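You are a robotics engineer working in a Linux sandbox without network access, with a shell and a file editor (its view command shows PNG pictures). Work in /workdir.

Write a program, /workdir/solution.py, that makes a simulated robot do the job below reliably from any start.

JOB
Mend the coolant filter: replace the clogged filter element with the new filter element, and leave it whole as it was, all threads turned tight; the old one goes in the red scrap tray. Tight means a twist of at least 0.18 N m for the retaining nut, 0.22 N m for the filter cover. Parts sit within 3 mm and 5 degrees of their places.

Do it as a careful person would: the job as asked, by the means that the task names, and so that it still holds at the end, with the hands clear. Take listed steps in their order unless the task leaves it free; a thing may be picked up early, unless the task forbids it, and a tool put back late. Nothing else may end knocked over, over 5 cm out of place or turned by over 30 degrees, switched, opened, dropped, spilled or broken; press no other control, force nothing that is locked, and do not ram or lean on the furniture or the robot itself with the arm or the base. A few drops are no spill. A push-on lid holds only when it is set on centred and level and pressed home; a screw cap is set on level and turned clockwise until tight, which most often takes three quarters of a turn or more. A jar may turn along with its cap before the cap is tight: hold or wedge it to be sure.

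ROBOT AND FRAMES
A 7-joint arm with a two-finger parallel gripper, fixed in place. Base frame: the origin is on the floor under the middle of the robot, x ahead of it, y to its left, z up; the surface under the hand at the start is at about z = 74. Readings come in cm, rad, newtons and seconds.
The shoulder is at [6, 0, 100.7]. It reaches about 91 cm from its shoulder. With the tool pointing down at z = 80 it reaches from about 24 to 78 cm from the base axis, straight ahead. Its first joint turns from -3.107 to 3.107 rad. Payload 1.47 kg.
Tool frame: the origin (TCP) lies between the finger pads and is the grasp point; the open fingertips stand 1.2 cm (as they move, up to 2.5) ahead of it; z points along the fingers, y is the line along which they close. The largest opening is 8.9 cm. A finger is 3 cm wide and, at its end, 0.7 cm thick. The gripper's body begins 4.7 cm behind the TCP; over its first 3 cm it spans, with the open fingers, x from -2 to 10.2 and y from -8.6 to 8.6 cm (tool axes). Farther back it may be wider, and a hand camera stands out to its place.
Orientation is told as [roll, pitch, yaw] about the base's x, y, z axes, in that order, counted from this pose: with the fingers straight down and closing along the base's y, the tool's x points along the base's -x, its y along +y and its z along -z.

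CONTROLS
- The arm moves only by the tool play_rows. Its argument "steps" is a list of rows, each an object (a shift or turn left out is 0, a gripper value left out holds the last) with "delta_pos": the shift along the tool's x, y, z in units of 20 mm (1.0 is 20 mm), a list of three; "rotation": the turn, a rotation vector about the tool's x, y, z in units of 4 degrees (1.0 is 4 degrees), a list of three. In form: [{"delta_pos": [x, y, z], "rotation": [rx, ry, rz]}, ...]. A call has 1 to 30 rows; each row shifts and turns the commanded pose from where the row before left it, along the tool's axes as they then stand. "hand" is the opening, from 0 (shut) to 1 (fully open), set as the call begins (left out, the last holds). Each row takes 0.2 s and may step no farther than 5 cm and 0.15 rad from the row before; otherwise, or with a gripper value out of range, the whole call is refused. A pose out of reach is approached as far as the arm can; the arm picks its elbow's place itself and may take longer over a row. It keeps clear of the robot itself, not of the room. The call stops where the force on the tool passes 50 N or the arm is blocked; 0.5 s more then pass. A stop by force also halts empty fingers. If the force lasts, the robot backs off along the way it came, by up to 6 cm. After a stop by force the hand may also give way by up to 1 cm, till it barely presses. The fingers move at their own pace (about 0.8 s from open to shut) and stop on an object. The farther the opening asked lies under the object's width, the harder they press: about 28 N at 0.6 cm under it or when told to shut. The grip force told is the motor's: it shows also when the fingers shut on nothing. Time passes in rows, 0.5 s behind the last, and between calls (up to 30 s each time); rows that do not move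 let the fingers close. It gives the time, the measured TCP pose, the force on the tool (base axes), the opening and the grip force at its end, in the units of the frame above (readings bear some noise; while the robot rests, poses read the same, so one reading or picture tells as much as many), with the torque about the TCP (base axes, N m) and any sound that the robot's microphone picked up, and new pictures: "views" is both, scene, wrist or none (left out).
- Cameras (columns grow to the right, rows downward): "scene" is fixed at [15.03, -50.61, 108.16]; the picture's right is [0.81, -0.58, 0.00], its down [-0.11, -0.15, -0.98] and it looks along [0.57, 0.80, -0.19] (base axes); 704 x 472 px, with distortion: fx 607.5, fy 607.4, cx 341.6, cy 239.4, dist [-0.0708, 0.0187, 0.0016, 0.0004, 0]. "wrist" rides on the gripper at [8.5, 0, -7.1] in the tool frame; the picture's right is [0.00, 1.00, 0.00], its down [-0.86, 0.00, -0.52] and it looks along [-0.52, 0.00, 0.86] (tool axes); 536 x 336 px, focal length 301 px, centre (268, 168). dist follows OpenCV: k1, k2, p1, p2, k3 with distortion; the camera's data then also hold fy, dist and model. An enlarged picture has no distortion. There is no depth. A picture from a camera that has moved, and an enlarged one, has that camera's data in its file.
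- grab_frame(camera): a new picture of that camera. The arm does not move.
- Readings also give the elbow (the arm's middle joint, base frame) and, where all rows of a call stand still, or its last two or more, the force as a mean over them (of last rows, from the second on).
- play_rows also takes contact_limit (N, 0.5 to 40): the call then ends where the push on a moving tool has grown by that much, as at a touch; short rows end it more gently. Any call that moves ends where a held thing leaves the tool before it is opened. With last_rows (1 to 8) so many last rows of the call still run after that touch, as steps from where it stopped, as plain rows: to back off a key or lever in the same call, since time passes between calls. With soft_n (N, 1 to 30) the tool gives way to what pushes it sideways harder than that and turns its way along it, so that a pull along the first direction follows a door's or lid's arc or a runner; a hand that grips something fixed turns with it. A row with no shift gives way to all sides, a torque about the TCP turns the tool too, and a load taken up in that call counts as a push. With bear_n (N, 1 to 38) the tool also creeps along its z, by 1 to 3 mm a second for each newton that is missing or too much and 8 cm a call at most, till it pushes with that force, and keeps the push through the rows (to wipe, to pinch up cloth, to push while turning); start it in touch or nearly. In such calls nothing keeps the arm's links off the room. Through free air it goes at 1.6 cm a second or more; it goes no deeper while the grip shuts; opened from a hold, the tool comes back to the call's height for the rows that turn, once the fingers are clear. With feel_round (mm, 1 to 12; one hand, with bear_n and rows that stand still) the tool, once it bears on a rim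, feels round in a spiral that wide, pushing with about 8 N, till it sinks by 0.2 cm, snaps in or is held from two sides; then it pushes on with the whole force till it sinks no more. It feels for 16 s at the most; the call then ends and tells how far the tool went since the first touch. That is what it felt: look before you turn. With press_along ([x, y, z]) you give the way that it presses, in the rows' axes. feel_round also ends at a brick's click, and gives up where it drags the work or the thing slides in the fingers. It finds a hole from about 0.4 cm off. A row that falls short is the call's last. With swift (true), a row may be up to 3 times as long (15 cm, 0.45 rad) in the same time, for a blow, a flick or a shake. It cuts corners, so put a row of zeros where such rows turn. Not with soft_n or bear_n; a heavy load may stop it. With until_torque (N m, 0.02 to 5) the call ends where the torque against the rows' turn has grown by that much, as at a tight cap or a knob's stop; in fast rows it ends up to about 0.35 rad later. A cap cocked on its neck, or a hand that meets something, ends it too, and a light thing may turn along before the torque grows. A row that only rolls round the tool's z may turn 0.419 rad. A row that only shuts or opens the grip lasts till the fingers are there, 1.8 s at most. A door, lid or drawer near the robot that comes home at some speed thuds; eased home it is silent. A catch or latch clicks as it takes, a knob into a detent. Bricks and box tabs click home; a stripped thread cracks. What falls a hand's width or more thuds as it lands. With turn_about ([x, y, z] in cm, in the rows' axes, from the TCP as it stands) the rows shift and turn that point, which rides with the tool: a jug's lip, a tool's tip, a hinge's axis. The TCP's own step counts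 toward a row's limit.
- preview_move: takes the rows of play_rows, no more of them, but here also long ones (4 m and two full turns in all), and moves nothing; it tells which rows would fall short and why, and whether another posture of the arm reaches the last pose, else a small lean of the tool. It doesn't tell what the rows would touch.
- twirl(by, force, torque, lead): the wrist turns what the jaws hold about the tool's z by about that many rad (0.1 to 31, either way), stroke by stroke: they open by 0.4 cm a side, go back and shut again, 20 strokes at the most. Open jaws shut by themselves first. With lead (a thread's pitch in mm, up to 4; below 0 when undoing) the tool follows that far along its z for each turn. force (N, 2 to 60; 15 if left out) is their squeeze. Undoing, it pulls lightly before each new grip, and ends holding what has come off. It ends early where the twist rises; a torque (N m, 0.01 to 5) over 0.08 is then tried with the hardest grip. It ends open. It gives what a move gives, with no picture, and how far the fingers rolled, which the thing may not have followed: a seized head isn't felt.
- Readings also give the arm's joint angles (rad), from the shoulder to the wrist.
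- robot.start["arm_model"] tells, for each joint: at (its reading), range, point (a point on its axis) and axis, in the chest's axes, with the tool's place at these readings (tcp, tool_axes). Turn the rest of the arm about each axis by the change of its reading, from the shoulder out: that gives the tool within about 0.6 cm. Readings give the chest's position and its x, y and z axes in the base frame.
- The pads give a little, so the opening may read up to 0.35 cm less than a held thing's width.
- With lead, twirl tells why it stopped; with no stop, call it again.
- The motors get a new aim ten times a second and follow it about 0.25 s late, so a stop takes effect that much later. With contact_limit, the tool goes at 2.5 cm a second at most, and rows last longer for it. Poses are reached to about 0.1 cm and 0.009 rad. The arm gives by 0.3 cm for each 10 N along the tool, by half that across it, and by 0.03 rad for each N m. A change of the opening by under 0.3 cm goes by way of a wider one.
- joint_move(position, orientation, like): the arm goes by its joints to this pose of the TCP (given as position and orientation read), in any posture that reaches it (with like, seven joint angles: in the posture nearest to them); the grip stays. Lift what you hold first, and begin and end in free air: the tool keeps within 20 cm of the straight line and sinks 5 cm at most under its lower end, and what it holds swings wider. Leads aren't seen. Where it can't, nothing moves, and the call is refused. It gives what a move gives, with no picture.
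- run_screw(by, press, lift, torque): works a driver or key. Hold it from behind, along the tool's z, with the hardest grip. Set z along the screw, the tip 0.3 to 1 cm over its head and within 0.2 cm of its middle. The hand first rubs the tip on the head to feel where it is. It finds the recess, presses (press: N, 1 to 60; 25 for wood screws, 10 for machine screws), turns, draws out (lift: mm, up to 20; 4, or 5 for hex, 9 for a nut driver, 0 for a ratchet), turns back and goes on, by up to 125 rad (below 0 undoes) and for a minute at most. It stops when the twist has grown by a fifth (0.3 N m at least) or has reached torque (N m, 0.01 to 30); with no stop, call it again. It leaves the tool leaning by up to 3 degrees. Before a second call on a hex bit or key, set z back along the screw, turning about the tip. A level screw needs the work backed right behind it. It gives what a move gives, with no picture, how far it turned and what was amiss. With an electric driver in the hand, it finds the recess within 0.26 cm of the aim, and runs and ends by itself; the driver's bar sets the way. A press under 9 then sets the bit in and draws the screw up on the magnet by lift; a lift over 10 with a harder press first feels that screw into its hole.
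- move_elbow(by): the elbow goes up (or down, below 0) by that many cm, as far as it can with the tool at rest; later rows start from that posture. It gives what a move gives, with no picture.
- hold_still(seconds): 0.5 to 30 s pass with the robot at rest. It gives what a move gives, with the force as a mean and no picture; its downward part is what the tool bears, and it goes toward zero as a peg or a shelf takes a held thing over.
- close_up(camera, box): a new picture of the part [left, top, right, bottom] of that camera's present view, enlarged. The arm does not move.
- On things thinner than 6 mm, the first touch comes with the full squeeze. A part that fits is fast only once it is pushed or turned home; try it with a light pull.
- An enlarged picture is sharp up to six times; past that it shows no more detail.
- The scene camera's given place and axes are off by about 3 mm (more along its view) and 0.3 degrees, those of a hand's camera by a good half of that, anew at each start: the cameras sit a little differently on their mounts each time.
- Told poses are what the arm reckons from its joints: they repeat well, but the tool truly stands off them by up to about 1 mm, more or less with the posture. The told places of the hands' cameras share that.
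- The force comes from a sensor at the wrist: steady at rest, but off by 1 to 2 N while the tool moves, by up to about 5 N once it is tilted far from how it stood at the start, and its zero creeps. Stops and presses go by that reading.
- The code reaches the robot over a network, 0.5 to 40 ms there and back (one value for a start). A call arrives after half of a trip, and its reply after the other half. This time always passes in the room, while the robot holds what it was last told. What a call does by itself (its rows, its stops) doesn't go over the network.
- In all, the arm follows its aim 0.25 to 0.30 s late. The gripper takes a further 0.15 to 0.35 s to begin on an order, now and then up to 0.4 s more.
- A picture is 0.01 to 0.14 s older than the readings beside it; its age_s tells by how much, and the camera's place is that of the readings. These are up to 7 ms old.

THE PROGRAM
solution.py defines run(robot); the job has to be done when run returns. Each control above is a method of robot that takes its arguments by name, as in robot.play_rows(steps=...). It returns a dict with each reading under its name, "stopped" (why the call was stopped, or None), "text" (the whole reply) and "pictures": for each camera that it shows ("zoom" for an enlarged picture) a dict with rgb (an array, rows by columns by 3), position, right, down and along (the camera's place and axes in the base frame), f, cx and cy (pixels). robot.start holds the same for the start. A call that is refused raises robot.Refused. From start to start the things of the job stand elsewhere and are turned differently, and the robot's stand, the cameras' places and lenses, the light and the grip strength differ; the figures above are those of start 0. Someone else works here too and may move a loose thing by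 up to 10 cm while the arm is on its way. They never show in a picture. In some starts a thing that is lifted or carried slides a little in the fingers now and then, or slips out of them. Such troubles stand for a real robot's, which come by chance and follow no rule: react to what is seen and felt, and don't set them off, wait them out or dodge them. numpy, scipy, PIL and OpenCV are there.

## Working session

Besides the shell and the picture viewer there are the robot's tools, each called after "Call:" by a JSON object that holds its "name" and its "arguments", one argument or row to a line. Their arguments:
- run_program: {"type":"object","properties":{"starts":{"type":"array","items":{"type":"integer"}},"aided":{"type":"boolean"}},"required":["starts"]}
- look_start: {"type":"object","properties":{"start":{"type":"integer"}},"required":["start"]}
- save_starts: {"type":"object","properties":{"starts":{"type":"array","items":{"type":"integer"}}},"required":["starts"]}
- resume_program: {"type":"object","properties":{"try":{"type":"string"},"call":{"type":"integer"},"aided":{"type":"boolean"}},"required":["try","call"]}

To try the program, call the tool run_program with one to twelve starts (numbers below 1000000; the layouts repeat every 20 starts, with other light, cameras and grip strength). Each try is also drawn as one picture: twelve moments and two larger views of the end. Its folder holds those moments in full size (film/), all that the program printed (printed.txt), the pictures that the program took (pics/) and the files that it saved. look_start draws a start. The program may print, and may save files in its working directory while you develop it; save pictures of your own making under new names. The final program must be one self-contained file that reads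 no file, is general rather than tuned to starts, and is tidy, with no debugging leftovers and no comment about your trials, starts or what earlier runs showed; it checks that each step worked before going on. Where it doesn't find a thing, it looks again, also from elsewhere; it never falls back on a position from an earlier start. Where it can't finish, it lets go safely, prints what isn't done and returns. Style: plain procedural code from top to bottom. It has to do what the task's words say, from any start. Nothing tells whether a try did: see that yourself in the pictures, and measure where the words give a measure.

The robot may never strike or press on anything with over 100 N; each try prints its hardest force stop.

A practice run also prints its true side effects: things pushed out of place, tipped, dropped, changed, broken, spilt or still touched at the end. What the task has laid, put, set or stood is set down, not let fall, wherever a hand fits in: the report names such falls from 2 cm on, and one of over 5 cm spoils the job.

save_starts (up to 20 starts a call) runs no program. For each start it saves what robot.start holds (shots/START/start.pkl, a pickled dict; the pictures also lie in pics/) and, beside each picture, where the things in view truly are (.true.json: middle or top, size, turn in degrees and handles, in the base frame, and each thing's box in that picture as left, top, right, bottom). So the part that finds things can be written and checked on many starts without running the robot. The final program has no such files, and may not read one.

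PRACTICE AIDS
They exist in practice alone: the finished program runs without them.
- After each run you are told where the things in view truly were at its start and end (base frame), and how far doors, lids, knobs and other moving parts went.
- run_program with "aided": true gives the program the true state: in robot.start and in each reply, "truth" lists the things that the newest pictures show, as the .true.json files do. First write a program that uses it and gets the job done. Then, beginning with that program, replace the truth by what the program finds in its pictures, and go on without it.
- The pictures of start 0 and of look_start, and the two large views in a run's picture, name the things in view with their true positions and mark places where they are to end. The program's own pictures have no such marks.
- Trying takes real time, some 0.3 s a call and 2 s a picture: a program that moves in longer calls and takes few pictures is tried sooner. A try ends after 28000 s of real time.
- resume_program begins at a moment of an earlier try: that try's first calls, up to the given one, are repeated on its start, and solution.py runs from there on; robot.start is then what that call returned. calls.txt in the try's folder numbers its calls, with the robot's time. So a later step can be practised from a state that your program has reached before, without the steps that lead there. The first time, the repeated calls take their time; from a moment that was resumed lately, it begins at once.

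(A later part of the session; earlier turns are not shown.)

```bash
    way = [(start, heading() + roll * k) for k in np.linspace(0, 1, 16)]
    way += [(start + (target - start) * k, heading() + roll + swing * k) for k in np.linspace(0, 1, 20)]
    heights = np.arange(target[2], max(target[2], state["bench"] + CEILING) + 0.5)
    clear = np.min([gaps(point * FLAT + np.outer(heights, UP), tool_axes(angle), opening).min(1)
                    for point, angle in way], axis=0) > 1.2
    z = heights[np.flatnonzero(~clear).max(initial=-1) + 1:].min(initial=heights[-1])
    if z > start[2]:
        rise(z - start[2])
    if abs(roll) > 0.4:
        move(turn=roll)
        roll = 0
    move(target * FLAT + UP * z, turn=roll + swing)
    if z > target[2]:
        move(target)


def best_facing(point, opening, facings=None, skip=None, wrist=None):
    """The facing that leaves the hand most room at this point, with the wrist near its present or given angle."""
    wrist = state["reading"]["joint angles"][6] if wrist is None else wrist
    facings = np.arange(0, 2 * np.pi, 0.1) if facings is None else facings
    return min((facing for facing in facings if abs(wrist_at(facing, point)) < 2.65),
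               key=lambda facing: crowding(point, tool_axes(facing), opening, skip)
               + 0.1 * abs(wrist_at(facing, point) - wrist))


def feel_top(expected):
    """Feels, with nearly shut fingers, how high over the bench the topmost part on the post ends."""
    opening = 1.6
    move(on_post(max(expected, STUD_TOP) + fingertips(opening) + 1.5))
    set_hand(opening)
    touched = move(on_post(expected + fingertips(opening) - 1.2), step=0.1, contact_limit=2)
    top = state["position"][2] - fingertips(opening) - state["bench"]
    move(on_post(max(expected, STUD_TOP) + 6))
    if not touched:
        raise Mishap("nothing to feel on the filter")
    return top


# ---------------------------------------------------------------- finding things

def is_two_ended(part):
    return "thread" in part


def stances(thing):
    if "corners" in thing:
        return [(thing["height"], level(angle)) for angle in np.arange(0, np.pi, 0.2)]
    signs = (1, -1) if is_two_ended(thing) else (1,)
    return ([(thing["height"] / 2, sign * UP) for sign in signs]
            + [(thing["radius"], sign * level(angle)) for sign in signs for angle in np.arange(0, np.pi, np.pi / 10)])


def fit_near(view, part, centre, axis):
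    """The part's best fit near this pose: at rest either way round or, if clearly better, leaning."""
    if is_on_post(centre):
        return fit_on_post(view, part)
    plain = UP * np.sign(axis[2]) if abs(axis[2]) > 0.7 else unit(axis * FLAT)
    rest = on_plane(view, project(view, centre), resting(part, centre, plain)[2])
    fits = [refine(view, part, rest, plain, LEVEL, UP * 0.25)]
    if is_two_ended(part):
        score, *pose = refine(view, part, fits[0][1], -fits[0][2], LEVEL, UP * 0.25, 0.4)
        fits.append((score - 0.04, *pose))
    score, *pose = refine(view, part, centre, axis, np.eye(3), np.eye(3) * 0.6 / part["height"] ** 0.5)
    return best_of(fits + [(score - 0.12, *pose)])


def fit_on_post(view, part):
    """The part's best fit on the filter, seated or higher up."""
    score, centre, _ = best_of(refine(view, part, seated(part)[0] + UP * lift, UP, np.eye(3) * (0.4, 0.4, 1))
                               for lift in (0, 1.2))
    upright = score, centre * UP + state["post"], UP
    score, *pose = refine(view, part, centre, UP, np.eye(3), LEVEL * 0.6 / part["height"] ** 0.5)
    return best_of([upright, (score - 0.15, *pose)])


def spot(view, thing):
    """Notes where the picture shows the thing, or forgets its place. Tells whether it was seen."""
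    known = places.pop(thing["name"], None)
    if "corners" in thing:
        fit = best_of(search(view, thing, stances(thing)))
    else:
        fit = fit_near(view, thing, *known) if known else (0.0, None, None)
        if fit[0] < SURE:
            found = best_of(search(view, thing, stances(thing)))
            if found[0] > fit[0] + 0.05:
                fit = best_of([found, fit_near(view, thing, *found[1:])])
            fit = best_of([fit, fit_on_post(view, thing)])
    if fit[0] > FOUND:
        places[thing["name"]] = fit[1:]
    return fit[0] > FOUND


def find(thing):
    """Looks from all sides, first around the hand, then around the filter."""
    if not state["held"]:
        set_hand(8.9)
    for near, offset in ((state["position"], 8), (state["post"], 0), (state["post"], -10), (state["post"], 18)):
        for wrist in np.array([2.4, 0.8, -0.8, -2.4]) * np.copysign(1, state["reading"]["joint angles"][6]):
            point = within_reach(above(near + offset * level(facing_for(wrist, near)), CEILING))
            travel(point, facing_for(wrist, point))
            if spot(look(), thing):
                return
    raise Mishap(f"the {thing['name']} is nowhere to be seen")


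def find_filter():
    """Looks over the bench until the filter's cover is seen. Returns that picture and the cover's middle."""
    for angle, side in ((0, 1), (-0.7, 1), (0.7, -1), (0, -1), (-1.3, 1), (1.3, -1)):
        point = above(state["shoulder"] + 36 * level(angle), CEILING + 8)
        state["reading"] = state["robot"].joint_move(
            position=point.tolist(), orientation=[0, 0, wrap(angle - 2.6 * side - np.pi)],
            like=[angle, -0.4, 0, 2.0, 0, 1.5, 2.6 * side])
        state["position"], state["axes"] = measured()
        view = look()
        middle = COVER["seat"] + COVER["height"] / 2
        score, centre, _ = best_of(search(view, COVER, [(middle + off, UP) for off in (-3, 0, 3)]))
        if score > FOUND:
            score, centre, _ = refine(view, COVER, centre, UP, [*LEVEL, 2 * unit(centre - view["position"])])
        if score > SURE:
            return view, centre
    raise Mishap("the filter is nowhere to be seen")


def calibrate(sightings):
    """From several sightings of the seated cover: the post's place and the errors of the camera's mount."""
    rows, values = [np.eye(6, 8) / np.array([[0.2, 0.2, 0.35, 0.005, 0.005, 0.005]]).T], [np.zeros(6)]
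    for view, centre in sightings:
        ray = centre - view["position"]
        weight = (np.eye(3) - 0.7 * np.outer(unit(ray), unit(ray))) / (0.02 + 0.001 * np.linalg.norm(ray))
        rows.append(weight @ np.hstack([-view["axes"].T, -np.cross(view["axes"], ray).T, LEVEL.T]))
        values.append(weight @ (centre - seated(COVER)[0] * UP))
    solution = np.linalg.lstsq(np.vstack(rows), np.concatenate(values), rcond=None)[0]
    state["camera"], state["post"] = solution[:6], solution[6:] @ LEVEL


def survey():
    """Finds the filter, measures the bench's height and the camera's errors, and notes all other things."""
    places.clear()
    state["camera"] = np.zeros(6)
    set_hand(8.9)
    view, centre = find_filter()
    state["post"] = centre * FLAT
    state["bench"] = centre[2] - COVER["seat"] - COVER["height"] / 2
    side = np.sign(state["reading"]["joint angles"][6])
    views, sightings = [view], []
    for height, wrist in ((CEILING, 2.4), (CEILING, 0.8), (CEILING, -0.8), (CEILING, -2.4),
                          (20, -2.2), (20, 0), (20, 2.2)):
        point = within_reach(on_post(height))
        travel(point, facing_for(side * wrist, point))
        views.append(look())
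        score, centre, _ = refine(views[-1], COVER, *seated(COVER), np.eye(3), spread=1.5)
        if score > SURE:
            sightings.append((views[-1], centre))
            state["post"] = np.mean([centre for _, centre in sightings], axis=0) * FLAT
            state["bench"] += (centre[2] - seated(COVER)[0][2]) / len(sightings)
    if len(sightings) < 4:
        raise Mishap("the filter cannot be made out well enough")
    top = COVER["seat"] + COVER["height"]
    state["bench"] += feel_top(top) - top
    calibrate(sightings)

    angles = np.arange(0, np.pi, 0.26)
    plate = best_of(refine(view, PLATE, on_post(PLATE["height"]), level(angle), LEVEL * 0.5, UP * 0.15)
                    for view in views[:3] for angle in angles)
    places[PLATE["name"]] = on_post(PLATE["height"]), plate[2]
    for part in (COVER, NUT, OLD):
        places[part["name"]] = seated(part)
    front = bearing(plate[2] * np.sign(np.cross(plate[2], state["post"])[2]))
    leaning = [(LEAFLET["height"], level(front + angle)) for angle in np.arange(-0.49, 0.5, 0.07)]
    for thing, poses in ((LEAFLET, leaning), (TRAY, stances(TRAY)), (NEW, stances(NEW)[:1])):
        score, *pose = best_of(fit for view in views[:5] for fit in search(view, thing, poses))
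        if score > 0.38:
            places[thing["name"]] = tuple(pose)
    for thing in (TRAY, NEW):
        if thing["name"] not in places:
            find(thing)
    map_bench(views[:5])


# ---------------------------------------------------------------- picking up and setting down

def close_on(part, width):
    """Shuts the fingers and tells whether they are as far apart as the part is wide."""
    set_hand(0)
    return abs(state["reading"]["opening"] - width) < 0.5


def hold(part):
    """Notes that the part is now in the hand, and how."""
    centre, axis = places.pop(part["name"])
    position, axes = measured()
    state["held"] = dict(part=part, width=state["reading"]["opening"], axis=axes.T @ axis,
                         centre=axes.T @ (centre - position) * (1, 0, 1))


def grip_point(part):
    """Where the TCP goes for a grip from above, and how high the part's top is."""
    centre, axis = places[part["name"]]
    if abs(axis[2]) > 0.7:
        top = centre + axis * np.sign(axis[2]) * part["height"] / 2
        return top + UP * part["grip"], top[2]
    depth = min(1.1, part["radius"] - 0.55)
    return centre + UP * (fingertips(2 * part["radius"]) - depth), centre[2] + part["radius"]


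def reach_for(part, attempt):
    """Brings the open fingers around a loose part, looking again on the way down.

    Returns the width to be gripped, or None if the part is no longer where and how it was.
    """
    centre, axis = places[part["name"]]
    point, top = grip_point(part)
    width, facings = 2 * part["radius"], None
    if abs(axis[2]) < 0.98:
        facings = bearing(axis) + np.arange(4) * np.pi / 2
        facings = facings[::2] if part["height"] > 8 or attempt < 2 else facings
    opening = min(8.9, width + 2.4)
    facing = best_facing(point, opening, facings, part, wrist=[None, 1.2, -1.2, 0, 2.4, -2.4][attempt % 6])
    if abs(axis[2]) < 0.7 and abs(level(facing) @ axis) < 0.5:
        width = part["height"]
        opening = min(8.9, width + 2.4)
    set_hand(opening)
    travel(point + UP * 9, facing)
    for height in (top + fingertips(opening) + 0.8 - point[2], 0, None):
        if not spot(look(), part):
            return None
        seen, seen_axis = places[part["name"]]
        if np.linalg.norm(seen - centre) > 1.5 or abs(seen_axis @ axis) < 0.9:
            return None
        if height is None:
            return width
        point = grip_point(part)[0]
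        turn = 0 if abs(axis[2]) > 0.7 else wrap(4 * (bearing(seen_axis) - heading())) / 4
        move(point * FLAT + state["position"] * UP, turn=turn)
        if move(point + UP * height, step=0.5, contact_limit=2.5) and state["position"][2] > point[2] + 0.6:
            return None


def is_screwed_on():
    """Pulls lightly at what the fingers hold."""
    before = state["reading"]
    rise(0.45)
    pull = before["force"][2] - state["reading"]["force"][2]
    risen = state["reading"]["position"][2] - before["position"][2]
    rise(-0.45)
    return pull > 2.5 and risen < 0.35


def stroke(part, angle, **options):
    """Turns a threaded part, following its thread; above zero undoes it."""
    return move(state["position"] + UP * part["pitch"] * angle / (2 * np.pi), turn=angle, **options)


def regrip(part, wrist):
    """Opens a little, centres on the post, winds the wrist and grips again."""
    set_hand(2 * part["radius"] + 1.4)
    centred = state["position"] * UP + state["post"]
    if np.linalg.norm(centred - state["position"]) > 0.04:
        move(centred)
    wind_wrist(wrist)
    state["idle twist"] = state["reading"]["ft_torque"][2]
    if not close_on(part, 2 * part["radius"]):
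        places.pop(part["name"], None)
        raise Mishap(f"the {part['name']} is not between the fingers")


def take_off_post(part):
    """Grips a part that sits on the filter, unscrews it as far as needed and lifts it clear of the stud."""
    point = grip_point(part)[0]
    set_hand(2 * part["radius"] + 1.8)
    travel(point + UP * 5, facing_for(STROKE / 2, point))
    if move(point, step=0.5, contact_limit=4):
        places.pop(part["name"])
        raise Mishap(f"the fingers do not get around the {part['name']}")
    for _ in range(14):
        regrip(part, STROKE / 2)
        if "thread" not in part:
            break
        stroke(part, STROKE)
        if not is_screwed_on():
            break
    else:
        raise Mishap(f"the {part['name']} does not come off")
    places[part["name"]] = state["position"] - UP * (part["grip"] + part["height"] / 2), UP
    hold(part)
    if move(on_post(STUD_TOP + 1.5 + part["height"] + part["grip"]), step=0.5, contact_limit=10):
        state["held"] = None
        raise Mishap(f"the {part['name']} sticks on the filter")


def pick(part):
    """Takes the part from above, wherever and however it is."""
    for attempt in range(8):
        if state["held"]:
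            return
        if part["name"] not in places:
            find(part)
        centre, axis = places[part["name"]]
        if is_on_post(centre) and axis[2] > 0.995:
            return take_off_post(part)
        width = reach_for(part, attempt)
        if width and close_on(part, width):
            if part is NUT and abs(places[part["name"]][1][2]) > 0.7:
                flange_up = state["reading"]["opening"] > 2.8
                places[part["name"]] = places[part["name"]][0], -UP if flange_up else UP
            hold(part)
            rise(3, step=1.0)
            return
        if width:
            set_hand(width + 2.4)
            places.pop(part["name"])
        rise(6)
    raise Mishap(f"the {part['name']} cannot be gripped")


def lower_to(point):
    """Lowers the held part until it rests at this point of the bench or tray, lets go and rises."""
    held = state["held"]
    axis = state["axes"] @ held["axis"]
    centre = resting(held["part"], point, axis)
    goal = centre - state["axes"] @ held["centre"]
    move(goal + UP * 3)
    if not move(goal - UP * 1.0, step=0.2, contact_limit=3) or state["position"][2] > goal[2] + 2.2:
        raise Mishap(f"the {held['part']['name']} does not come to rest where it should")
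    state["held"] = None
    places[held["part"]["name"]] = centre, axis
    set_hand(held["width"] + 2)
    rise(9)


def put(point, facing=None):
    """Carries the held part to this point and sets it down as it hangs."""
    held = state["held"]
    goal = resting(held["part"], point, state["axes"] @ held["axis"]) + UP * held["centre"][2]
    travel(goal + UP * 3, best_facing(goal, held["width"] + 2) if facing is None else facing)
    lower_to(point)


def turning_place(part):
    """A bare spot and a facing at which hand and arm have room for both slanting grips."""
    held, state["held"] = state["held"], None
    spots = state["spots"]
    options = []
    for facing in np.arange(0, 2 * np.pi, np.pi / 8):
        cost = 0.5 * np.maximum(8 - state["room"], 0) + 0.5 * np.maximum(8 - distance(spots + UP), 0)
        cost += 0.02 * np.linalg.norm(spots - on_post(0), axis=1)
        for tilt in (CAMERA_LOW, 0, CAMERA_HIGH):
            axes = tool_axes(facing, tilt)
            cost += crowding(spots + UP * 3, axes, 2 * part["radius"] + 3)
            stretch = np.linalg.norm(spots + UP * 3 - 25 * axes[:, 2] - state["shoulder"], axis=1)
            cost += 0.1 * np.maximum(np.abs(stretch - 48) - 10, 0)
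        options += [(cost[k] + 0.2 * abs(wrist_at(facing, spots[k])), spots[k], facing) for k in np.argsort(cost)[:2]]
    state["held"] = held
    for _, point, facing in sorted(options, key=lambda option: option[0]):
        roll = state["reading"]["joint angles"][6] - wrist_at(facing, point)
        poses = [(state["position"], tool_axes(heading() + roll * k)) for k in (1 / 3, 2 / 3, 1)]
        poses += [(point + UP * height, tool_axes(facing, tilt)) for height, tilt in (
            (14, 0), (14, CAMERA_LOW), (4, CAMERA_LOW), (14, CAMERA_LOW), (14, CAMERA_HIGH), (4, CAMERA_HIGH))]
        if "would fall short" not in state["robot"].preview_move(steps=rows_to(poses)[0]):
            return point, facing
    raise Mishap(f"no room to stand the {part['name']} up")


def quarter_turn(part):
    """Stands the held part up if it lies, or lays it down if it is upside down, by a slanting grip."""
    held = state["held"]
    lying = abs(held["axis"][2]) < 0.7
    first, second = (CAMERA_LOW, CAMERA_HIGH) if lying else (CAMERA_HIGH, CAMERA_LOW)
    point, facing = turning_place(part)
    if not is_two_ended(part) and held["axis"][0] < 0:
        held["axis"] = -held["axis"]
    put(point, facing + bearing(held["axis"]) if lying else facing)
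    travel(above(point, max(10, part["height"] + 4)), facing)
    expected = places[part["name"]][1]
    if not spot(look(), part) or abs(places[part["name"]][1] @ expected) < 0.9:
        return
    centre, axis = places[part["name"]]
    axis = axis * np.sign(axis @ expected)
    places[part["name"]] = centre, axis
    facing = bearing(axis) if lying else facing
    grip = centre - tool_axes(facing, first) @ part["aslant"]
    grip[2] = max(grip[2], state["bench"] + 2.9)
    set_hand(2 * part["radius"] + 2.2)
    move(above(grip, 14), turn=wrap(facing - heading()), tilt=first)
    move(grip + UP * 5)
    move(grip, step=0.3, contact_limit=3)
    if not close_on(part, 2 * part["radius"]):
        raise Mishap(f"the slanting grip missed the {part['name']}")
    hold(part)
    move(above(grip, 14), step=1.5)
    move(above(point, 14), tilt=second)
    lower_to(point)
    move(above(state["position"], 16), tilt=0)


def take_upright(part):
    for _ in range(5):
        pick(part)
        axis = state["held"]["axis"]
        if (-axis[2] if is_two_ended(part) else abs(axis[2])) > 0.7:
            return
        quarter_turn(part)
    raise Mishap(f"the {part['name']} cannot be stood up")


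# ---------------------------------------------------------------- the steps of the job

def park(part):
    """Stands the part on a free spot of the bench."""
    take_upright(part)
    put(free_spot())
    if not spot(look(), part) or places[part["name"]][1][2] < 0.98:
        raise Mishap(f"the {part['name']} does not stand where it was put")


def scrap(part):
    """Sets the part down in the middle of the scrap tray."""
    pick(part)
    for _ in range(3):
        point = within_reach(above(places[TRAY["name"]][0], 20))
        travel(point, best_facing(above(point, 6), 6))
        if not spot(look(), TRAY):
            find(TRAY)
        elif is_over(TRAY, point, 2):
            break
    put(places[TRAY["name"]][0])
    view = look()
    if not spot(view, part) or not is_over(TRAY, places[part["name"]][0], 1):
        raise Mishap(f"the {part['name']} is not in the tray")


def bring_over_post(part):
    """Holds the part upright over the stud and checks that it sits true in the fingers."""
    take_upright(part)
    point = on_post(STUD_TOP + 2 + part["height"] + part["grip"])
    travel(point, facing_for(-STROKE / 2, point))
    wind_wrist(-STROKE / 2)
    position, axes = measured()
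    view = look()
    score, centre, axis = best_of(
        refine(view, part, position - UP * (part["grip"] + part["height"] / 2 + slid), UP,
               [axes[:, 0] * 0.6, UP * 0.7], axes[:, 1] * 0.08) for slid in (0, 0.8))
    off = (centre - axis * part["height"] / 2 - position) @ axes[:, 0]
    if score > 0.33 and abs(off) > 0.45:
        raise Mishap(f"the {part['name']} sits askew in the fingers")


def check_seated(part, tolerance):
    """Lets go of a fitted part and feels whether its top is at the right height."""
    state["held"] = None
    set_hand(2 * part["radius"] + 2)
    top = part["seat"] + part["height"]
    off = feel_top(top) - top
    places[part["name"]] = seated(part)[0] + UP * off, UP
    if abs(off) > tolerance:
        raise Mishap(f"the {part['name']} is not down on its seat")


def slide_on(part):
    """Guides the element down the post onto its seat."""
    bring_over_post(part)
    home = on_post(part["seat"] + part["height"] + part["grip"])
    for _ in range(3):
        stuck = move(state["position"] * FLAT + UP * (home[2] + 5), step=0.2, contact_limit=10, soft_n=1)
        if not stuck:
            move(state["position"] * FLAT + UP * (home[2] - 0.6), step=0.3, contact_limit=5, soft_n=1)
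            break
        play([], bear_n=6, feel_round=4)
    if state["position"][2] > home[2] + 2:
        raise Mishap(f"the {part['name']} does not go down the post")
    check_seated(part, 0.3)


def start_thread(part):
    """Sets the held part on its thread and turns until a light pull shows that the thread has taken."""
    home = on_post(part["seat"] + part["height"] + part["grip"])
    for attempt in range(3):
        if not move(state["position"] * FLAT + UP * (home[2] - 0.3), step=0.2, contact_limit=5, soft_n=1):
            raise Mishap(f"the {part['name']} does not meet its thread")
        if attempt:
            play([], bear_n=6, feel_round=3)
        rise(-0.15)
        stroke(part, -STROKE, rate=0.17, until_torque=0.15)
        rise(0.1)
        if is_screwed_on():
            return
        rise(0.3)
        wind_wrist(-STROKE / 2)
    raise Mishap(f"the {part['name']}'s thread does not take")


def pull_tight(part):
    """Turns on in small steps, reading the twist. Tells whether it came up to what is wanted."""
    twists = []
    for _ in range(24):
        move(turn=-0.04)
        twists.append(state["reading"]["ft_torque"][2] - state["idle twist"])
        if twists[-1] > part["twist"]:
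            return True
        if len(twists) > 5 and max(twists[-4:]) < 0.07:
            return False
    return max(twists) > 0.8 * part["twist"]    # the fingers slip round at this twist


def screw_on(part):
    """Screws the part down stroke by stroke and pulls it tight."""
    bring_over_post(part)
    start_thread(part)
    state["held"] = None
    home = on_post(part["seat"] + part["height"] + part["grip"])
    set_hand(2 * part["radius"] + 1.4)
    move(home + UP * (part["thread"] - part["pitch"]))
    for _ in range(14):
        regrip(part, -STROKE / 2)
        if stroke(part, -STROKE, rate=0.17, until_torque=0.1):
            regrip(part, min(state["reading"]["joint angles"][6], 1.5))
            if pull_tight(part):
                return check_seated(part, 0.25)
    raise Mishap(f"the {part['name']} does not come tight")


def get_clear():
    """After a mishap: opens empty fingers, lifts the hand clear and turns it straight down."""
    if not state["held"]:
        set_hand(state["reading"]["opening"] + 2)
    height = state["position"][2] - state["bench"]
    rise(max(2, 16 - height, 25 - height if "post" in state and is_on_post(state["position"]) else 0), step=1.0)
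    move(tilt=0)


def persist(step, *parts):
    """Does a step, and does it again after a mishap; a part that is to be fitted is first stood on the bench."""
    for attempt in range(5):
        try:
            if attempt:
                get_clear()
                if step in (slide_on, screw_on):
                    park(*parts)
            return step(*parts)
        except Mishap as mishap:
            last = mishap
    raise last


def withdraw():
    """Sets down whatever is still held and takes the hand away from the work."""
    get_clear()
    if state["held"]:
        put(free_spot())
    move(above(state["position"], CEILING))
    set_hand(8.9)


def run(robot):
    state.clear()
    state.update(robot=robot, reading=robot.start, held=None, tilt=0.0, bench=ROUGH_BENCH,
                 shoulder=np.array(robot.start["chest position"]) + (6, 0, 0))
    state["position"], state["axes"] = measured()
    steps = [("find the things", survey),
             ("take the cover off", park, COVER),
             ("take the nut off", park, NUT),
             ("put the clogged element in the scrap tray", scrap, OLD),
             ("fit the new element", slide_on, NEW),
             ("screw the nut tight", screw_on, NUT),
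             ("screw the cover tight", screw_on, COVER)]
    try:
        while steps:
            persist(*steps[0][1:])
            steps.pop(0)
    except (Mishap, robot.Refused) as trouble:
        print(f"Stopped: {trouble}. Not done: {'; '.join(step[0] for step in steps)}.")
    try:
        withdraw()
    except (Mishap, robot.Refused) as trouble:
        print(f"The hand could not be withdrawn: {trouble}.")
EOF
cat > dev/tail.py <<'EOF'


# ================= development only
import pickle, time as _time, traceback as _tb
_log = open("log.txt", "w")
def L(*a, out=False):
    s = " ".join(str(np.round(x, 2)) if isinstance(x, (float, np.ndarray, np.floating)) else str(x) for x in a)
    s = f"[{state['reading']['time']:.0f}] " + s
    _log.write(s + "\n"); _log.flush()
    if out: print(s)
def _short(x):
    if isinstance(x, dict) and "name" in x: return x["name"]
    if isinstance(x, dict) and "rgb" in x: return f"v{x.get('n')}"
    if isinstance(x, (tuple, list)): return "(" + ",".join(str(_short(y)) for y in x[:4]) + ")"
    if isinstance(x, (float, np.ndarray, np.floating)): return np.round(x, 2)
    return x
def _wrap(name, result=True):
    f = globals()[name]
    def g(*a, **k):
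        if not result: L(">", name, *map(_short, a))
        r = f(*a, **k)
        if result: L(" ", name, *map(_short, a), "=", _short(r))
        return r
    globals()[name] = g
for _n in "fit_near fit_on_post spot feel_top free_spot close_on reach_for pull_tight turning_place".split(): _wrap(_n)
for _n in "survey park scrap slide_on screw_on find quarter_turn put get_clear bring_over_post start_thread".split(): _wrap(_n, False)
_look = look; _count = [0]
def look():
    v = _look(); v["n"] = _count[0]; _count[0] += 1
    return v
_play = play
def play(poses, **o):
    try: return _play(poses, **o)
    finally:
        r = state["reading"]
        L("     play", len(poses), o or "", "->", *r["position"], "F", *r["force"], "Tz", r["ft_torque"][2], "op", r["opening"], "j7", r["joint angles"][6], (r["stopped"] or "")[:40], r.get("sound", ""))
_init = Mishap.__init__
def _minit(self, m):
    _init(self, m); L("MISHAP", m, out=True)
Mishap.__init__ = _minit
_reach = reach_for
def reach_for(part, attempt):
    before = places[part["name"]]; r = _reach(part, attempt)
    if not r: L("reach failed", part["name"], "dz", state["position"][2] - before[0][2], "was", _short(before), "now", _short(places.get(part["name"], "-")), out=True)
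    return r
_best = best_of
_run = run
_survey = survey
def survey():
    _survey(); L("survey", state["bench"], state["post"], state["camera"], {k: _short(v) for k, v in places.items()})
    pickle.dump({k: state[k] for k in ("bench", "post", "camera", "cast", "spots", "room", "shoulder")} | {"places": places}, open("state.pkl", "wb"))
_refine = refine
def refine(view, thing, centre, axis, shifts, turns=(), spread=1.0):
    r = _refine(view, thing, centre, axis, shifts, turns, spread)
    if state["held"] and state["held"]["part"] is thing:
        p, A = measured(); L("  inhand", thing["name"], r[0], A.T @ (r[1] - p), A.T @ r[2])
    return r
EOF
cat dev/main.py dev/tail.py > solution.py && python -c "import solution" && rm -f log.txt && wc -l dev/main.py
```

```text
1067 dev/main.py
```

Call:
{"name": "run_program", "arguments": {
  "starts": [3,10]
}}

```text
start 3: the program ran to its end; ended at 544 s after 297 calls; force stops 0; side effects: none; picture: runs/019_start3/film.png
truly, at the start (base frame, cm): filter element middle [54.3, -8.6, 77.6], turned 134.0 degrees; retaining nut middle [62.0, 0.0, 86.1], turned -90.0 degrees; filter cover middle [62.0, 0.0, 83.5], turned -90.0 degrees; clogged filter element middle [62.0, 0.0, 81.6], turned -90.0 degrees; red scrap tray top [63.0, 28.0, 74.4], turned -90.0 degrees
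truly, at the end (base frame, cm): filter element middle [62.0, 0.0, 81.6], turned 89.0 degrees; retaining nut middle [62.0, 0.0, 86.1], turned 14.0 degrees; filter cover middle [62.0, 0.0, 83.5], turned -159.0 degrees; clogged filter element middle [63.4, 27.9, 78.0], turned -62.0 degrees; red scrap tray top [63.0, 28.0, 74.4], turned -90.0 degrees; leaflet middle [89.7, 3.7, 87.3], turned -100.0 degrees; scrap tray middle [63.0, 28.0, 75.7], turned -90.0 degrees

start 10: the program ran to its end; ended at 545 s after 298 calls; force stops 0; side effects: none; picture: runs/019_start10/film.png
truly, at the start (base frame, cm): filter element middle [59.9, 46.3, 77.6], turned 161.0 degrees; retaining nut middle [50.9, 43.8, 86.1], turned -45.0 degrees; filter cover middle [50.9, 43.8, 83.5], turned -45.0 degrees; clogged filter element middle [50.9, 43.8, 81.6], turned -45.0 degrees; red scrap tray top [31.8, 64.3, 74.4], turned -45.0 degrees
truly, at the end (base frame, cm): filter element middle [50.9, 43.9, 81.6], turned 106.0 degrees; retaining nut middle [50.9, 43.8, 86.1], turned 70.0 degrees; filter cover middle [50.9, 43.8, 83.5], turned -161.0 degrees; clogged filter element middle [31.6, 65.0, 78.0], turned -22.0 degrees; red scrap tray top [31.8, 64.3, 74.4], turned -45.0 degrees; leaflet middle [77.9, 55.7, 87.3], turned -54.0 degrees; scrap tray middle [31.8, 64.3, 75.7], turned -45.0 degrees
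```

```bash
cd /workdir
grep -v "play " runs/019_start10/log.txt | cut -c1-220; grep -n "" runs/019_start3/log.txt | sed -n '/> screw_on retaining/,$p' | cut -d: -f2- | grep -v "play 1[23]  \|hand" | cut -c1-150 | awk 'NR<50 || NR>70'| head -120
```

```text
[0] > survey
[36]   feel_top 15.0 = 15.03
[36] survey 73.93 [50.88 43.81  0.  ] [-0.17  0.03 -0.03  0.    0.    0.  ] {'filter': '([50.88 43.81 74.53],[-0.71  0.71  0.  ])', 'filter cover': '([50.88 43.81 83.43],[0. 0. 1.])', 'retaining nut': '([50.88 43.81 86.0
[36] > park filter cover
[53]   close_on filter cover 5.8 = True
[64]   close_on filter cover 5.8 = True
[75]   close_on filter cover 5.8 = True
[86]   close_on filter cover 5.8 = True
[95]   free_spot = [39.88 32.81 73.93]
[95] > put [39.88 32.81 73.93]
[106]   fit_near v8 filter cover [39.88 32.81 79.43] [ 0. -0.  1.] = (0.68,[40.02 33.   79.43],[0. 0. 1.])
[106]   spot v8 filter cover = True
[106] > park retaining nut
[119]   close_on retaining nut 2.7 = True
[130]   close_on retaining nut 2.7 = True
[140]   close_on retaining nut 2.7 = True
[151]   close_on retaining nut 2.7 = True
[162]   close_on retaining nut 2.7 = True
[172]   close_on retaining nut 2.7 = True
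[183]   close_on retaining nut 2.7 = True
[193]   close_on retaining nut 2.7 = True
[200]   free_spot = [53.88 24.81 73.93]
[200] > put [53.88 24.81 73.93]
[211]   fit_near v9 retaining nut [53.88 24.81 74.83] [0. 0. 1.] = (0.76,[54.02 24.76 74.83],[0. 0. 1.])
[211]   spot v9 retaining nut = True
[211] > scrap clogged element
[225]   close_on clogged element 4.0 = True
[235]   spot v10 scrap tray = True
[235] > put [31.48 64.85 77.43]
[245]   fit_near v11 clogged element [31.48 64.85 77.93] [-0. -0.  1.] = (0.63,[31.54 65.07 77.93],[0. 0. 1.])
[245]   spot v11 clogged element = True
[245] > slide_on new element
[245] > bring_over_post new element
[250]   fit_near v12 new element [59.92 46.42 77.53] [0. 0. 1.] = (0.62,[59.98 46.39 77.53],[0. 0. 1.])
[250]   spot v12 new element = True
[254]   fit_near v13 new element [59.98 46.39 77.53] [0. 0. 1.] = (0.57,[59.98 46.46 77.53],[0. 0. 1.])
[254]   spot v13 new element = True
[257]   fit_near v14 new element [59.98 46.46 77.53] [0. 0. 1.] = (0.46,[59.98 46.52 77.53],[0. 0. 1.])
[257]   spot v14 new element = True
[257]   reach_for new element 0 = 4.0
[259]   close_on new element 4.0 = True
[268]   inhand new element 0.42 [0.09 0.01 3.91] [-0. -0. -1.]
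[268]   inhand new element 0.42 [0.1  0.01 3.9 ] [-0. -0. -1.]
[291]   feel_top 11.2 = 11.16
[291] > screw_on retaining nut
[291] > bring_over_post retaining nut
[295]   fit_near v16 retaining nut [54.02 24.76 74.83] [0. 0. 1.] = (0.75,[53.95 24.75 74.83],[0. 0. 1.])
[295]   spot v16 retaining nut = True
[300]   fit_near v17 retaining nut [53.95 24.75 74.83] [0. 0. 1.] = (0.76,[53.98 24.77 74.83],[0. 0. 1.])
[300]   spot v17 retaining nut = True
[302]   fit_near v18 retaining nut [53.98 24.77 74.83] [0. 0. 1.] = (0.77,[54.07 24.81 74.83],[0. 0. 1.])
[302]   spot v18 retaining nut = True
[302]   reach_for retaining nut 0 = 2.7
[304]   close_on retaining nut 2.7 = True
[309]   inhand retaining nut 0.55 [-0.31  0.    2.35] [-0.01  0.   -1.  ]
[309]   inhand retaining nut 0.55 [-0.3   0.    2.34] [-0.01  0.   -1.  ]
[309] > start_thread retaining nut
[329]   close_on retaining nut 2.7 = True
[342]   close_on retaining nut 2.7 = True
[354]   close_on retaining nut 2.7 = True
[367]   close_on retaining nut 2.7 = True
[380]   close_on retaining nut 2.7 = True
[392]   close_on retaining nut 2.7 = True
[405]   close_on retaining nut 2.7 = True
[414]   close_on retaining nut 2.7 = True
[420]   pull_tight retaining nut = True
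[428]   feel_top 13.0 = 12.98
[428] > screw_on filter cover
[428] > bring_over_post filter cover
[432]   fit_near v20 filter cover [40.02 33.   79.43] [0. 0. 1.] = (0.6,[39.91 32.88 79.43],[0. 0. 1.])
[432]   spot v20 filter cover = True
[436]   fit_near v21 filter cover [39.91 32.88 79.43] [0. 0. 1.] = (0.58,[39.9  32.9  79.43],[0. 0. 1.])
[436]   spot v21 filter cover = True
[439]   fit_near v22 filter cover [39.9  32.9  79.43] [0. 0. 1.] = (0.43,[39.88 32.94 79.43],[0. 0. 1.])
[439]   fit_on_post v22 filter cover = (0.0,[50.88 43.81 83.43],[0. 0. 1.])
[439]   spot v22 filter cover = True
[439]   reach_for filter cover 0 = 5.8
[442]   close_on filter cover 5.8 = True
[451]   inhand filter cover 0.4 [0.01 0.01 4.41] [-0.01 -0.   -1.  ]
[451]   inhand filter cover 0.4 [0.   0.01 4.41] [-0.01 -0.   -1.  ]
[451] > start_thread filter cover
[481]   close_on filter cover 5.8 = True
[497]   close_on filter cover 5.8 = True
[514]   close_on filter cover 5.8 = True
[526]   close_on filter cover 5.8 = True
[530]   pull_tight filter cover = True
[539]   feel_top 15.0 = 15.01
[539] > get_clear
[288] > screw_on retaining nut
[288] > bring_over_post retaining nut
[292]      play 7  -> 65.1 -18.85 89.98 F 0.6 0.1 0.1 Tz 0.01 op 5.12 j7 -2.55  
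[294]      play 2  -> 65.09 -19.02 85.99 F 0.5 0.1 0.0 Tz 0.0 op 5.12 j7 -2.57  
[294]   fit_near v16 retaining nut [ 65.07 -18.97  74.87] [0. 0. 1.] = (0.72,[ 65.04 -19.01  74.87],[0. 0. 1.])
[294]   spot v16 retaining nut = True
[294]      play 1  -> 65.09 -19.0 85.98 F 0.3 0.0 -0.1 Tz 0.0 op 5.12 j7 -2.57  
[298]      play 15 {'contact_limit': 2.5} -> 65.07 -19.04 78.78 F 0.3 0.5 -0.3 Tz 0.01 op 5.12 j7 -2.61  
[298]   fit_near v17 retaining nut [ 65.04 -19.01  74.87] [0. 0. 1.] = (0.67,[ 65.07 -19.01  74.87],[0. 0. 1.])
[298]   spot v17 retaining nut = True
[299]      play 1  -> 65.07 -19.06 78.78 F 0.4 0.0 -0.3 Tz 0.01 op 5.12 j7 -2.61  
[300]      play 4 {'contact_limit': 2.5} -> 65.06 -19.06 77.01 F 0.5 -0.1 0.0 Tz 0.0 op 5.12 j7 -2.62  
[300]   fit_near v18 retaining nut [ 65.07 -19.01  74.87] [0. 0. 1.] = (0.68,[ 65.03 -19.04  74.87],[0. 0. 1.])
[300]   spot v18 retaining nut = True
[300]   reach_for retaining nut 0 = 2.7
[302]   close_on retaining nut 2.7 = True
[303]      play 3  -> 65.07 -19.06 80.06 F 0.5 0.4 -0.8 Tz 0.0 op 2.67 j7 -2.6  
[304]      play 4  -> 65.07 -18.98 91.67 F 0.5 -0.1 -1.0 Tz 0.01 op 2.67 j7 -2.53  
[306]      play 7  -> 61.93 0.02 91.65 F 0.5 -0.1 -0.5 Tz 0.02 op 2.67 j7 -2.41  
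[307]      play 1  -> 61.94 -0.01 91.68 F 0.4 -0.3 -0.8 Tz 0.0 op 2.67 j7 -2.5  
[307] > start_thread retaining nut
[311]      play 19 {'contact_limit': 5, 'soft_n': 1} -> 62.01 -0.02 89.0 F 0.9 0.0 -0.3 Tz -0.01 op 2.67 j7 -2.52 stopped in row 15: the force on the 
[312]      play 1  -> 62.01 -0.02 89.0 F -0.2 0.1 2.3 Tz 0.0 op 2.67 j7 -2.52  
[318]      play 30 {'until_torque': 0.15} -> 62.01 0.04 88.88 F 1.6 2.1 2.3 Tz -0.01 op 2.65 j7 2.14  
[319]      play 1  -> 62.01 0.04 88.88 F 1.1 0.7 0.3 Tz -0.02 op 2.65 j7 2.14  
[320]      play 1  -> 62.01 0.04 88.88 F 4.3 0.5 -6.9 Tz -0.02 op 2.65 j7 2.14  
[321]      play 1  -> 62.01 0.04 88.88 F 1.9 1.9 -0.6 Tz -0.01 op 2.65 j7 2.14  
[323]      play 1  -> 61.91 0.04 88.73 F 0.4 0.2 -0.2 Tz 0.01 op 4.07 j7 2.14  
[328]   close_on retaining nut 2.7 = True
[335]      play 30 {'until_torque': 0.1} -> 62.01 0.01 88.75 F 0.2 -0.2 -0.5 Tz 0.0 op 2.67 j7 2.5  
[341]   close_on retaining nut 2.7 = True
[349]      play 30 {'until_torque': 0.1} -> 61.99 0.02 88.64 F 0.4 0.1 2.5 Tz 0.04 op 2.65 j7 2.5  
[354]   close_on retaining nut 2.7 = True
[361]      play 30 {'until_torque': 0.1} -> 62.03 0.02 88.53 F 0.2 -0.4 -0.4 Tz 0.04 op 2.67 j7 2.49  
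[366]   close_on retaining nut 2.7 = True
[375]      play 30 {'until_torque': 0.1} -> 61.97 0.02 88.42 F 0.4 -0.2 -0.1 Tz 0.01 op 2.67 j7 2.5  
[381]   close_on retaining nut 2.7 = True
[389]      play 30 {'until_torque': 0.1} -> 62.02 0.02 88.36 F 3.0 -1.5 -0.3 Tz 0.03 op 2.65 j7 2.5  
[395]   close_on retaining nut 2.7 = True
[402]      play 30 {'until_torque': 0.1} -> 61.97 0.03 88.19 F 0.5 -0.3 -0.1 Tz 0.0 op 2.67 j7 2.5  
[408]   close_on retaining nut 2.7 = True
[412]      play 30 {'until_torque': 0.1} -> 61.97 0.04 88.14 F -0.3 0.3 0.0 Tz -0.15 op 2.6 j7 0.31 stopped in row 18: the torque grew by th 
[414]      play 1  -> 61.97 0.04 88.14 F 0.2 -0.1 -0.2 Tz 0.0 op 4.05 j7 0.31  
[415]   close_on retaining nut 2.7 = True
[416]      play 1  -> 61.97 0.04 88.14 F 0.9 -0.5 -0.2 Tz 0.21 op 2.6 j7 0.34  
[417]      play 1  -> 61.97 0.04 88.14 F 0.9 -0.4 0.0 Tz 0.27 op 2.6 j7 0.38  
[417]      play 1  -> 61.97 0.04 88.14 F 1.4 -0.6 -0.1 Tz 0.3 op 2.6 j7 0.42  
[418]      play 1  -> 61.96 0.05 88.14 F 0.5 -0.2 -0.2 Tz 0.32 op 2.6 j7 0.45  
[419]      play 1  -> 61.96 0.06 88.14 F 0.4 -0.5 -0.2 Tz 0.42 op 2.65 j7 0.49  
[443]      play 3  -> 47.0 5.01 86.94 F 0.3 0.1 -1.2 Tz 0.01 op 5.8 j7 0.36  
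[444]      play 5  -> 46.96 5.05 99.64 F 0.3 0.2 -1.4 Tz 0.01 op 5.8 j7 0.44  
[447]      play 8  -> 46.97 5.09 99.53 F -0.2 0.2 -1.7 Tz 0.02 op 5.8 j7 -2.02  
[448]      play 6  -> 61.93 -0.02 99.55 F 0.6 -0.1 -1.3 Tz 0.01 op 5.8 j7 -1.51  
[449]      play 1  -> 61.93 -0.01 98.62 F 0.3 -0.2 -1.1 Tz 0.01 op 5.8 j7 -1.51  
[451]      play 3  -> 61.93 0.03 98.58 F 0.5 0.2 -1.6 Tz 0.03 op 5.8 j7 -2.4  
[451] > start_thread filter cover
[457]      play 30 {'contact_limit': 5, 'soft_n': 1} -> 61.97 0.01 92.58 F 0.6 0.2 -1.1 Tz 0.02 op 5.8 j7 -2.37  
[462]      play 25 {'contact_limit': 5, 'soft_n': 1} -> 61.97 0.0 88.52 F 0.4 0.0 0.1 Tz 0.03 op 5.8 j7 -2.34 stopped in row 22: the force on the tool
[463]      play 1  -> 61.97 0.0 88.52 F -0.1 -0.2 2.1 Tz 0.03 op 5.8 j7 -2.34  
[470]      play 30 {'until_torque': 0.15} -> 61.97 0.01 88.37 F 0.5 0.6 2.6 Tz 0.04 op 5.8 j7 2.33  
[470]      play 1  -> 61.96 0.01 88.37 F 1.1 0.5 0.8 Tz -0.04 op 5.8 j7 2.33  
[471]      play 1  -> 61.96 0.01 88.37 F 4.6 0.3 -6.3 Tz -0.04 op 5.8 j7 2.32  
[472]      play 1  -> 61.96 0.01 88.37 F 1.0 0.1 -0.2 Tz -0.03 op 5.8 j7 2.32  
[474]      play 1  -> 61.98 0.02 88.25 F 0.6 0.4 -0.3 Tz 0.02 op 7.2 j7 2.32  
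[480]   close_on filter cover 5.8 = True
[490]      play 30 {'until_torque': 0.1} -> 61.98 0.01 88.15 F 0.8 -0.2 -0.1 Tz 0.02 op 5.75 j7 2.49  
[496]   close_on filter cover 5.8 = True
[504]      play 30 {'until_torque': 0.1} -> 61.96 -0.02 88.02 F 1.2 -0.5 -0.1 Tz 0.05 op 5.8 j7 2.5  
[510]   close_on filter cover 5.8 = True
[518]      play 30 {'until_torque': 0.1} -> 62.0 0.0 87.85 F 0.7 0.2 0.1 Tz -0.09 op 5.84 j7 1.02 stopped in row 22: the torque grew by th 
[520]      play 1  -> 62.0 0.0 87.85 F 0.7 0.0 0.1 Tz 0.02 op 7.24 j7 1.02  
[521]      play 1  -> 62.0 0.0 87.85 F 0.3 0.0 0.0 Tz 0.01 op 7.24 j7 1.02  
[523]   close_on filter cover 5.8 = True
[524]      play 1  -> 61.98 0.02 87.9 F 0.4 -0.3 0.0 Tz 0.14 op 5.84 j7 1.04  
[524]      play 1  -> 61.98 0.02 87.89 F 0.6 -0.2 0.2 Tz 0.19 op 5.84 j7 1.08  
[525]      play 1  -> 61.98 0.02 87.89 F 0.5 0.0 -0.1 Tz 0.24 op 5.84 j7 1.12  
[526]      play 1  -> 61.98 0.02 87.89 F 0.7 -0.4 0.1 Tz 0.24 op 5.84 j7 1.16  
[526]      play 1  -> 61.98 0.02 87.89 F 0.4 -0.2 0.1 Tz 0.28 op 5.84 j7 1.19  
[527]      play 1  -> 61.98 0.02 87.89 F 0.6 -0.3 -0.2 Tz 0.31 op 5.84 j7 1.23  
[528]      play 1  -> 61.99 0.02 87.89 F 0.6 -0.4 -0.1 Tz 0.34 op 5.84 j7 1.27  
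[529]      play 1  -> 61.99 0.02 87.89 F 0.3 -0.4 0.0 Tz 0.38 op 5.84 j7 1.3  
[529]   pull_tight filter cover = True
[531]      play 2  -> 61.95 0.05 92.96 F 0.5 -0.3 -0.2 Tz 0.03 op 7.71 j7 1.29  
[537]      play 28 {'contact_limit': 2} -> 61.95 0.06 91.52 F 0.2 -0.1 0.3 Tz 0.01 op 1.64 j7 1.3 stopped in row 18: the force on the tool 
[538]      play 2  -> 61.88 0.0 94.98 F 0.4 -0.1 -0.1 Tz 0.03 op 1.64 j7 1.28  
[538]   feel_top 15.0 = 14.99
[538] > get_clear
[541]      play 5  -> 61.97 -0.02 99.01 F 0.3 -0.2 0.1 Tz 0.02 op 3.64 j7 1.28  
[542]      play 1  -> 61.96 -0.03 98.96 F 0.6 -0.1 0.1 Tz 0.02 op 3.64 j7 1.28  
[542]      play 2  -> 61.9 -0.01 103.97 F 0.6 0.0 -0.2 Tz 0.02 op 3.64 j7 1.27  
```

```bash
cd /workdir && sed -i 's/abs(off) > 0.45/abs(off) > 0.6/' dev/main.py && cat dev/main.py dev/tail.py > solution.py
```

```text
(no output)
```

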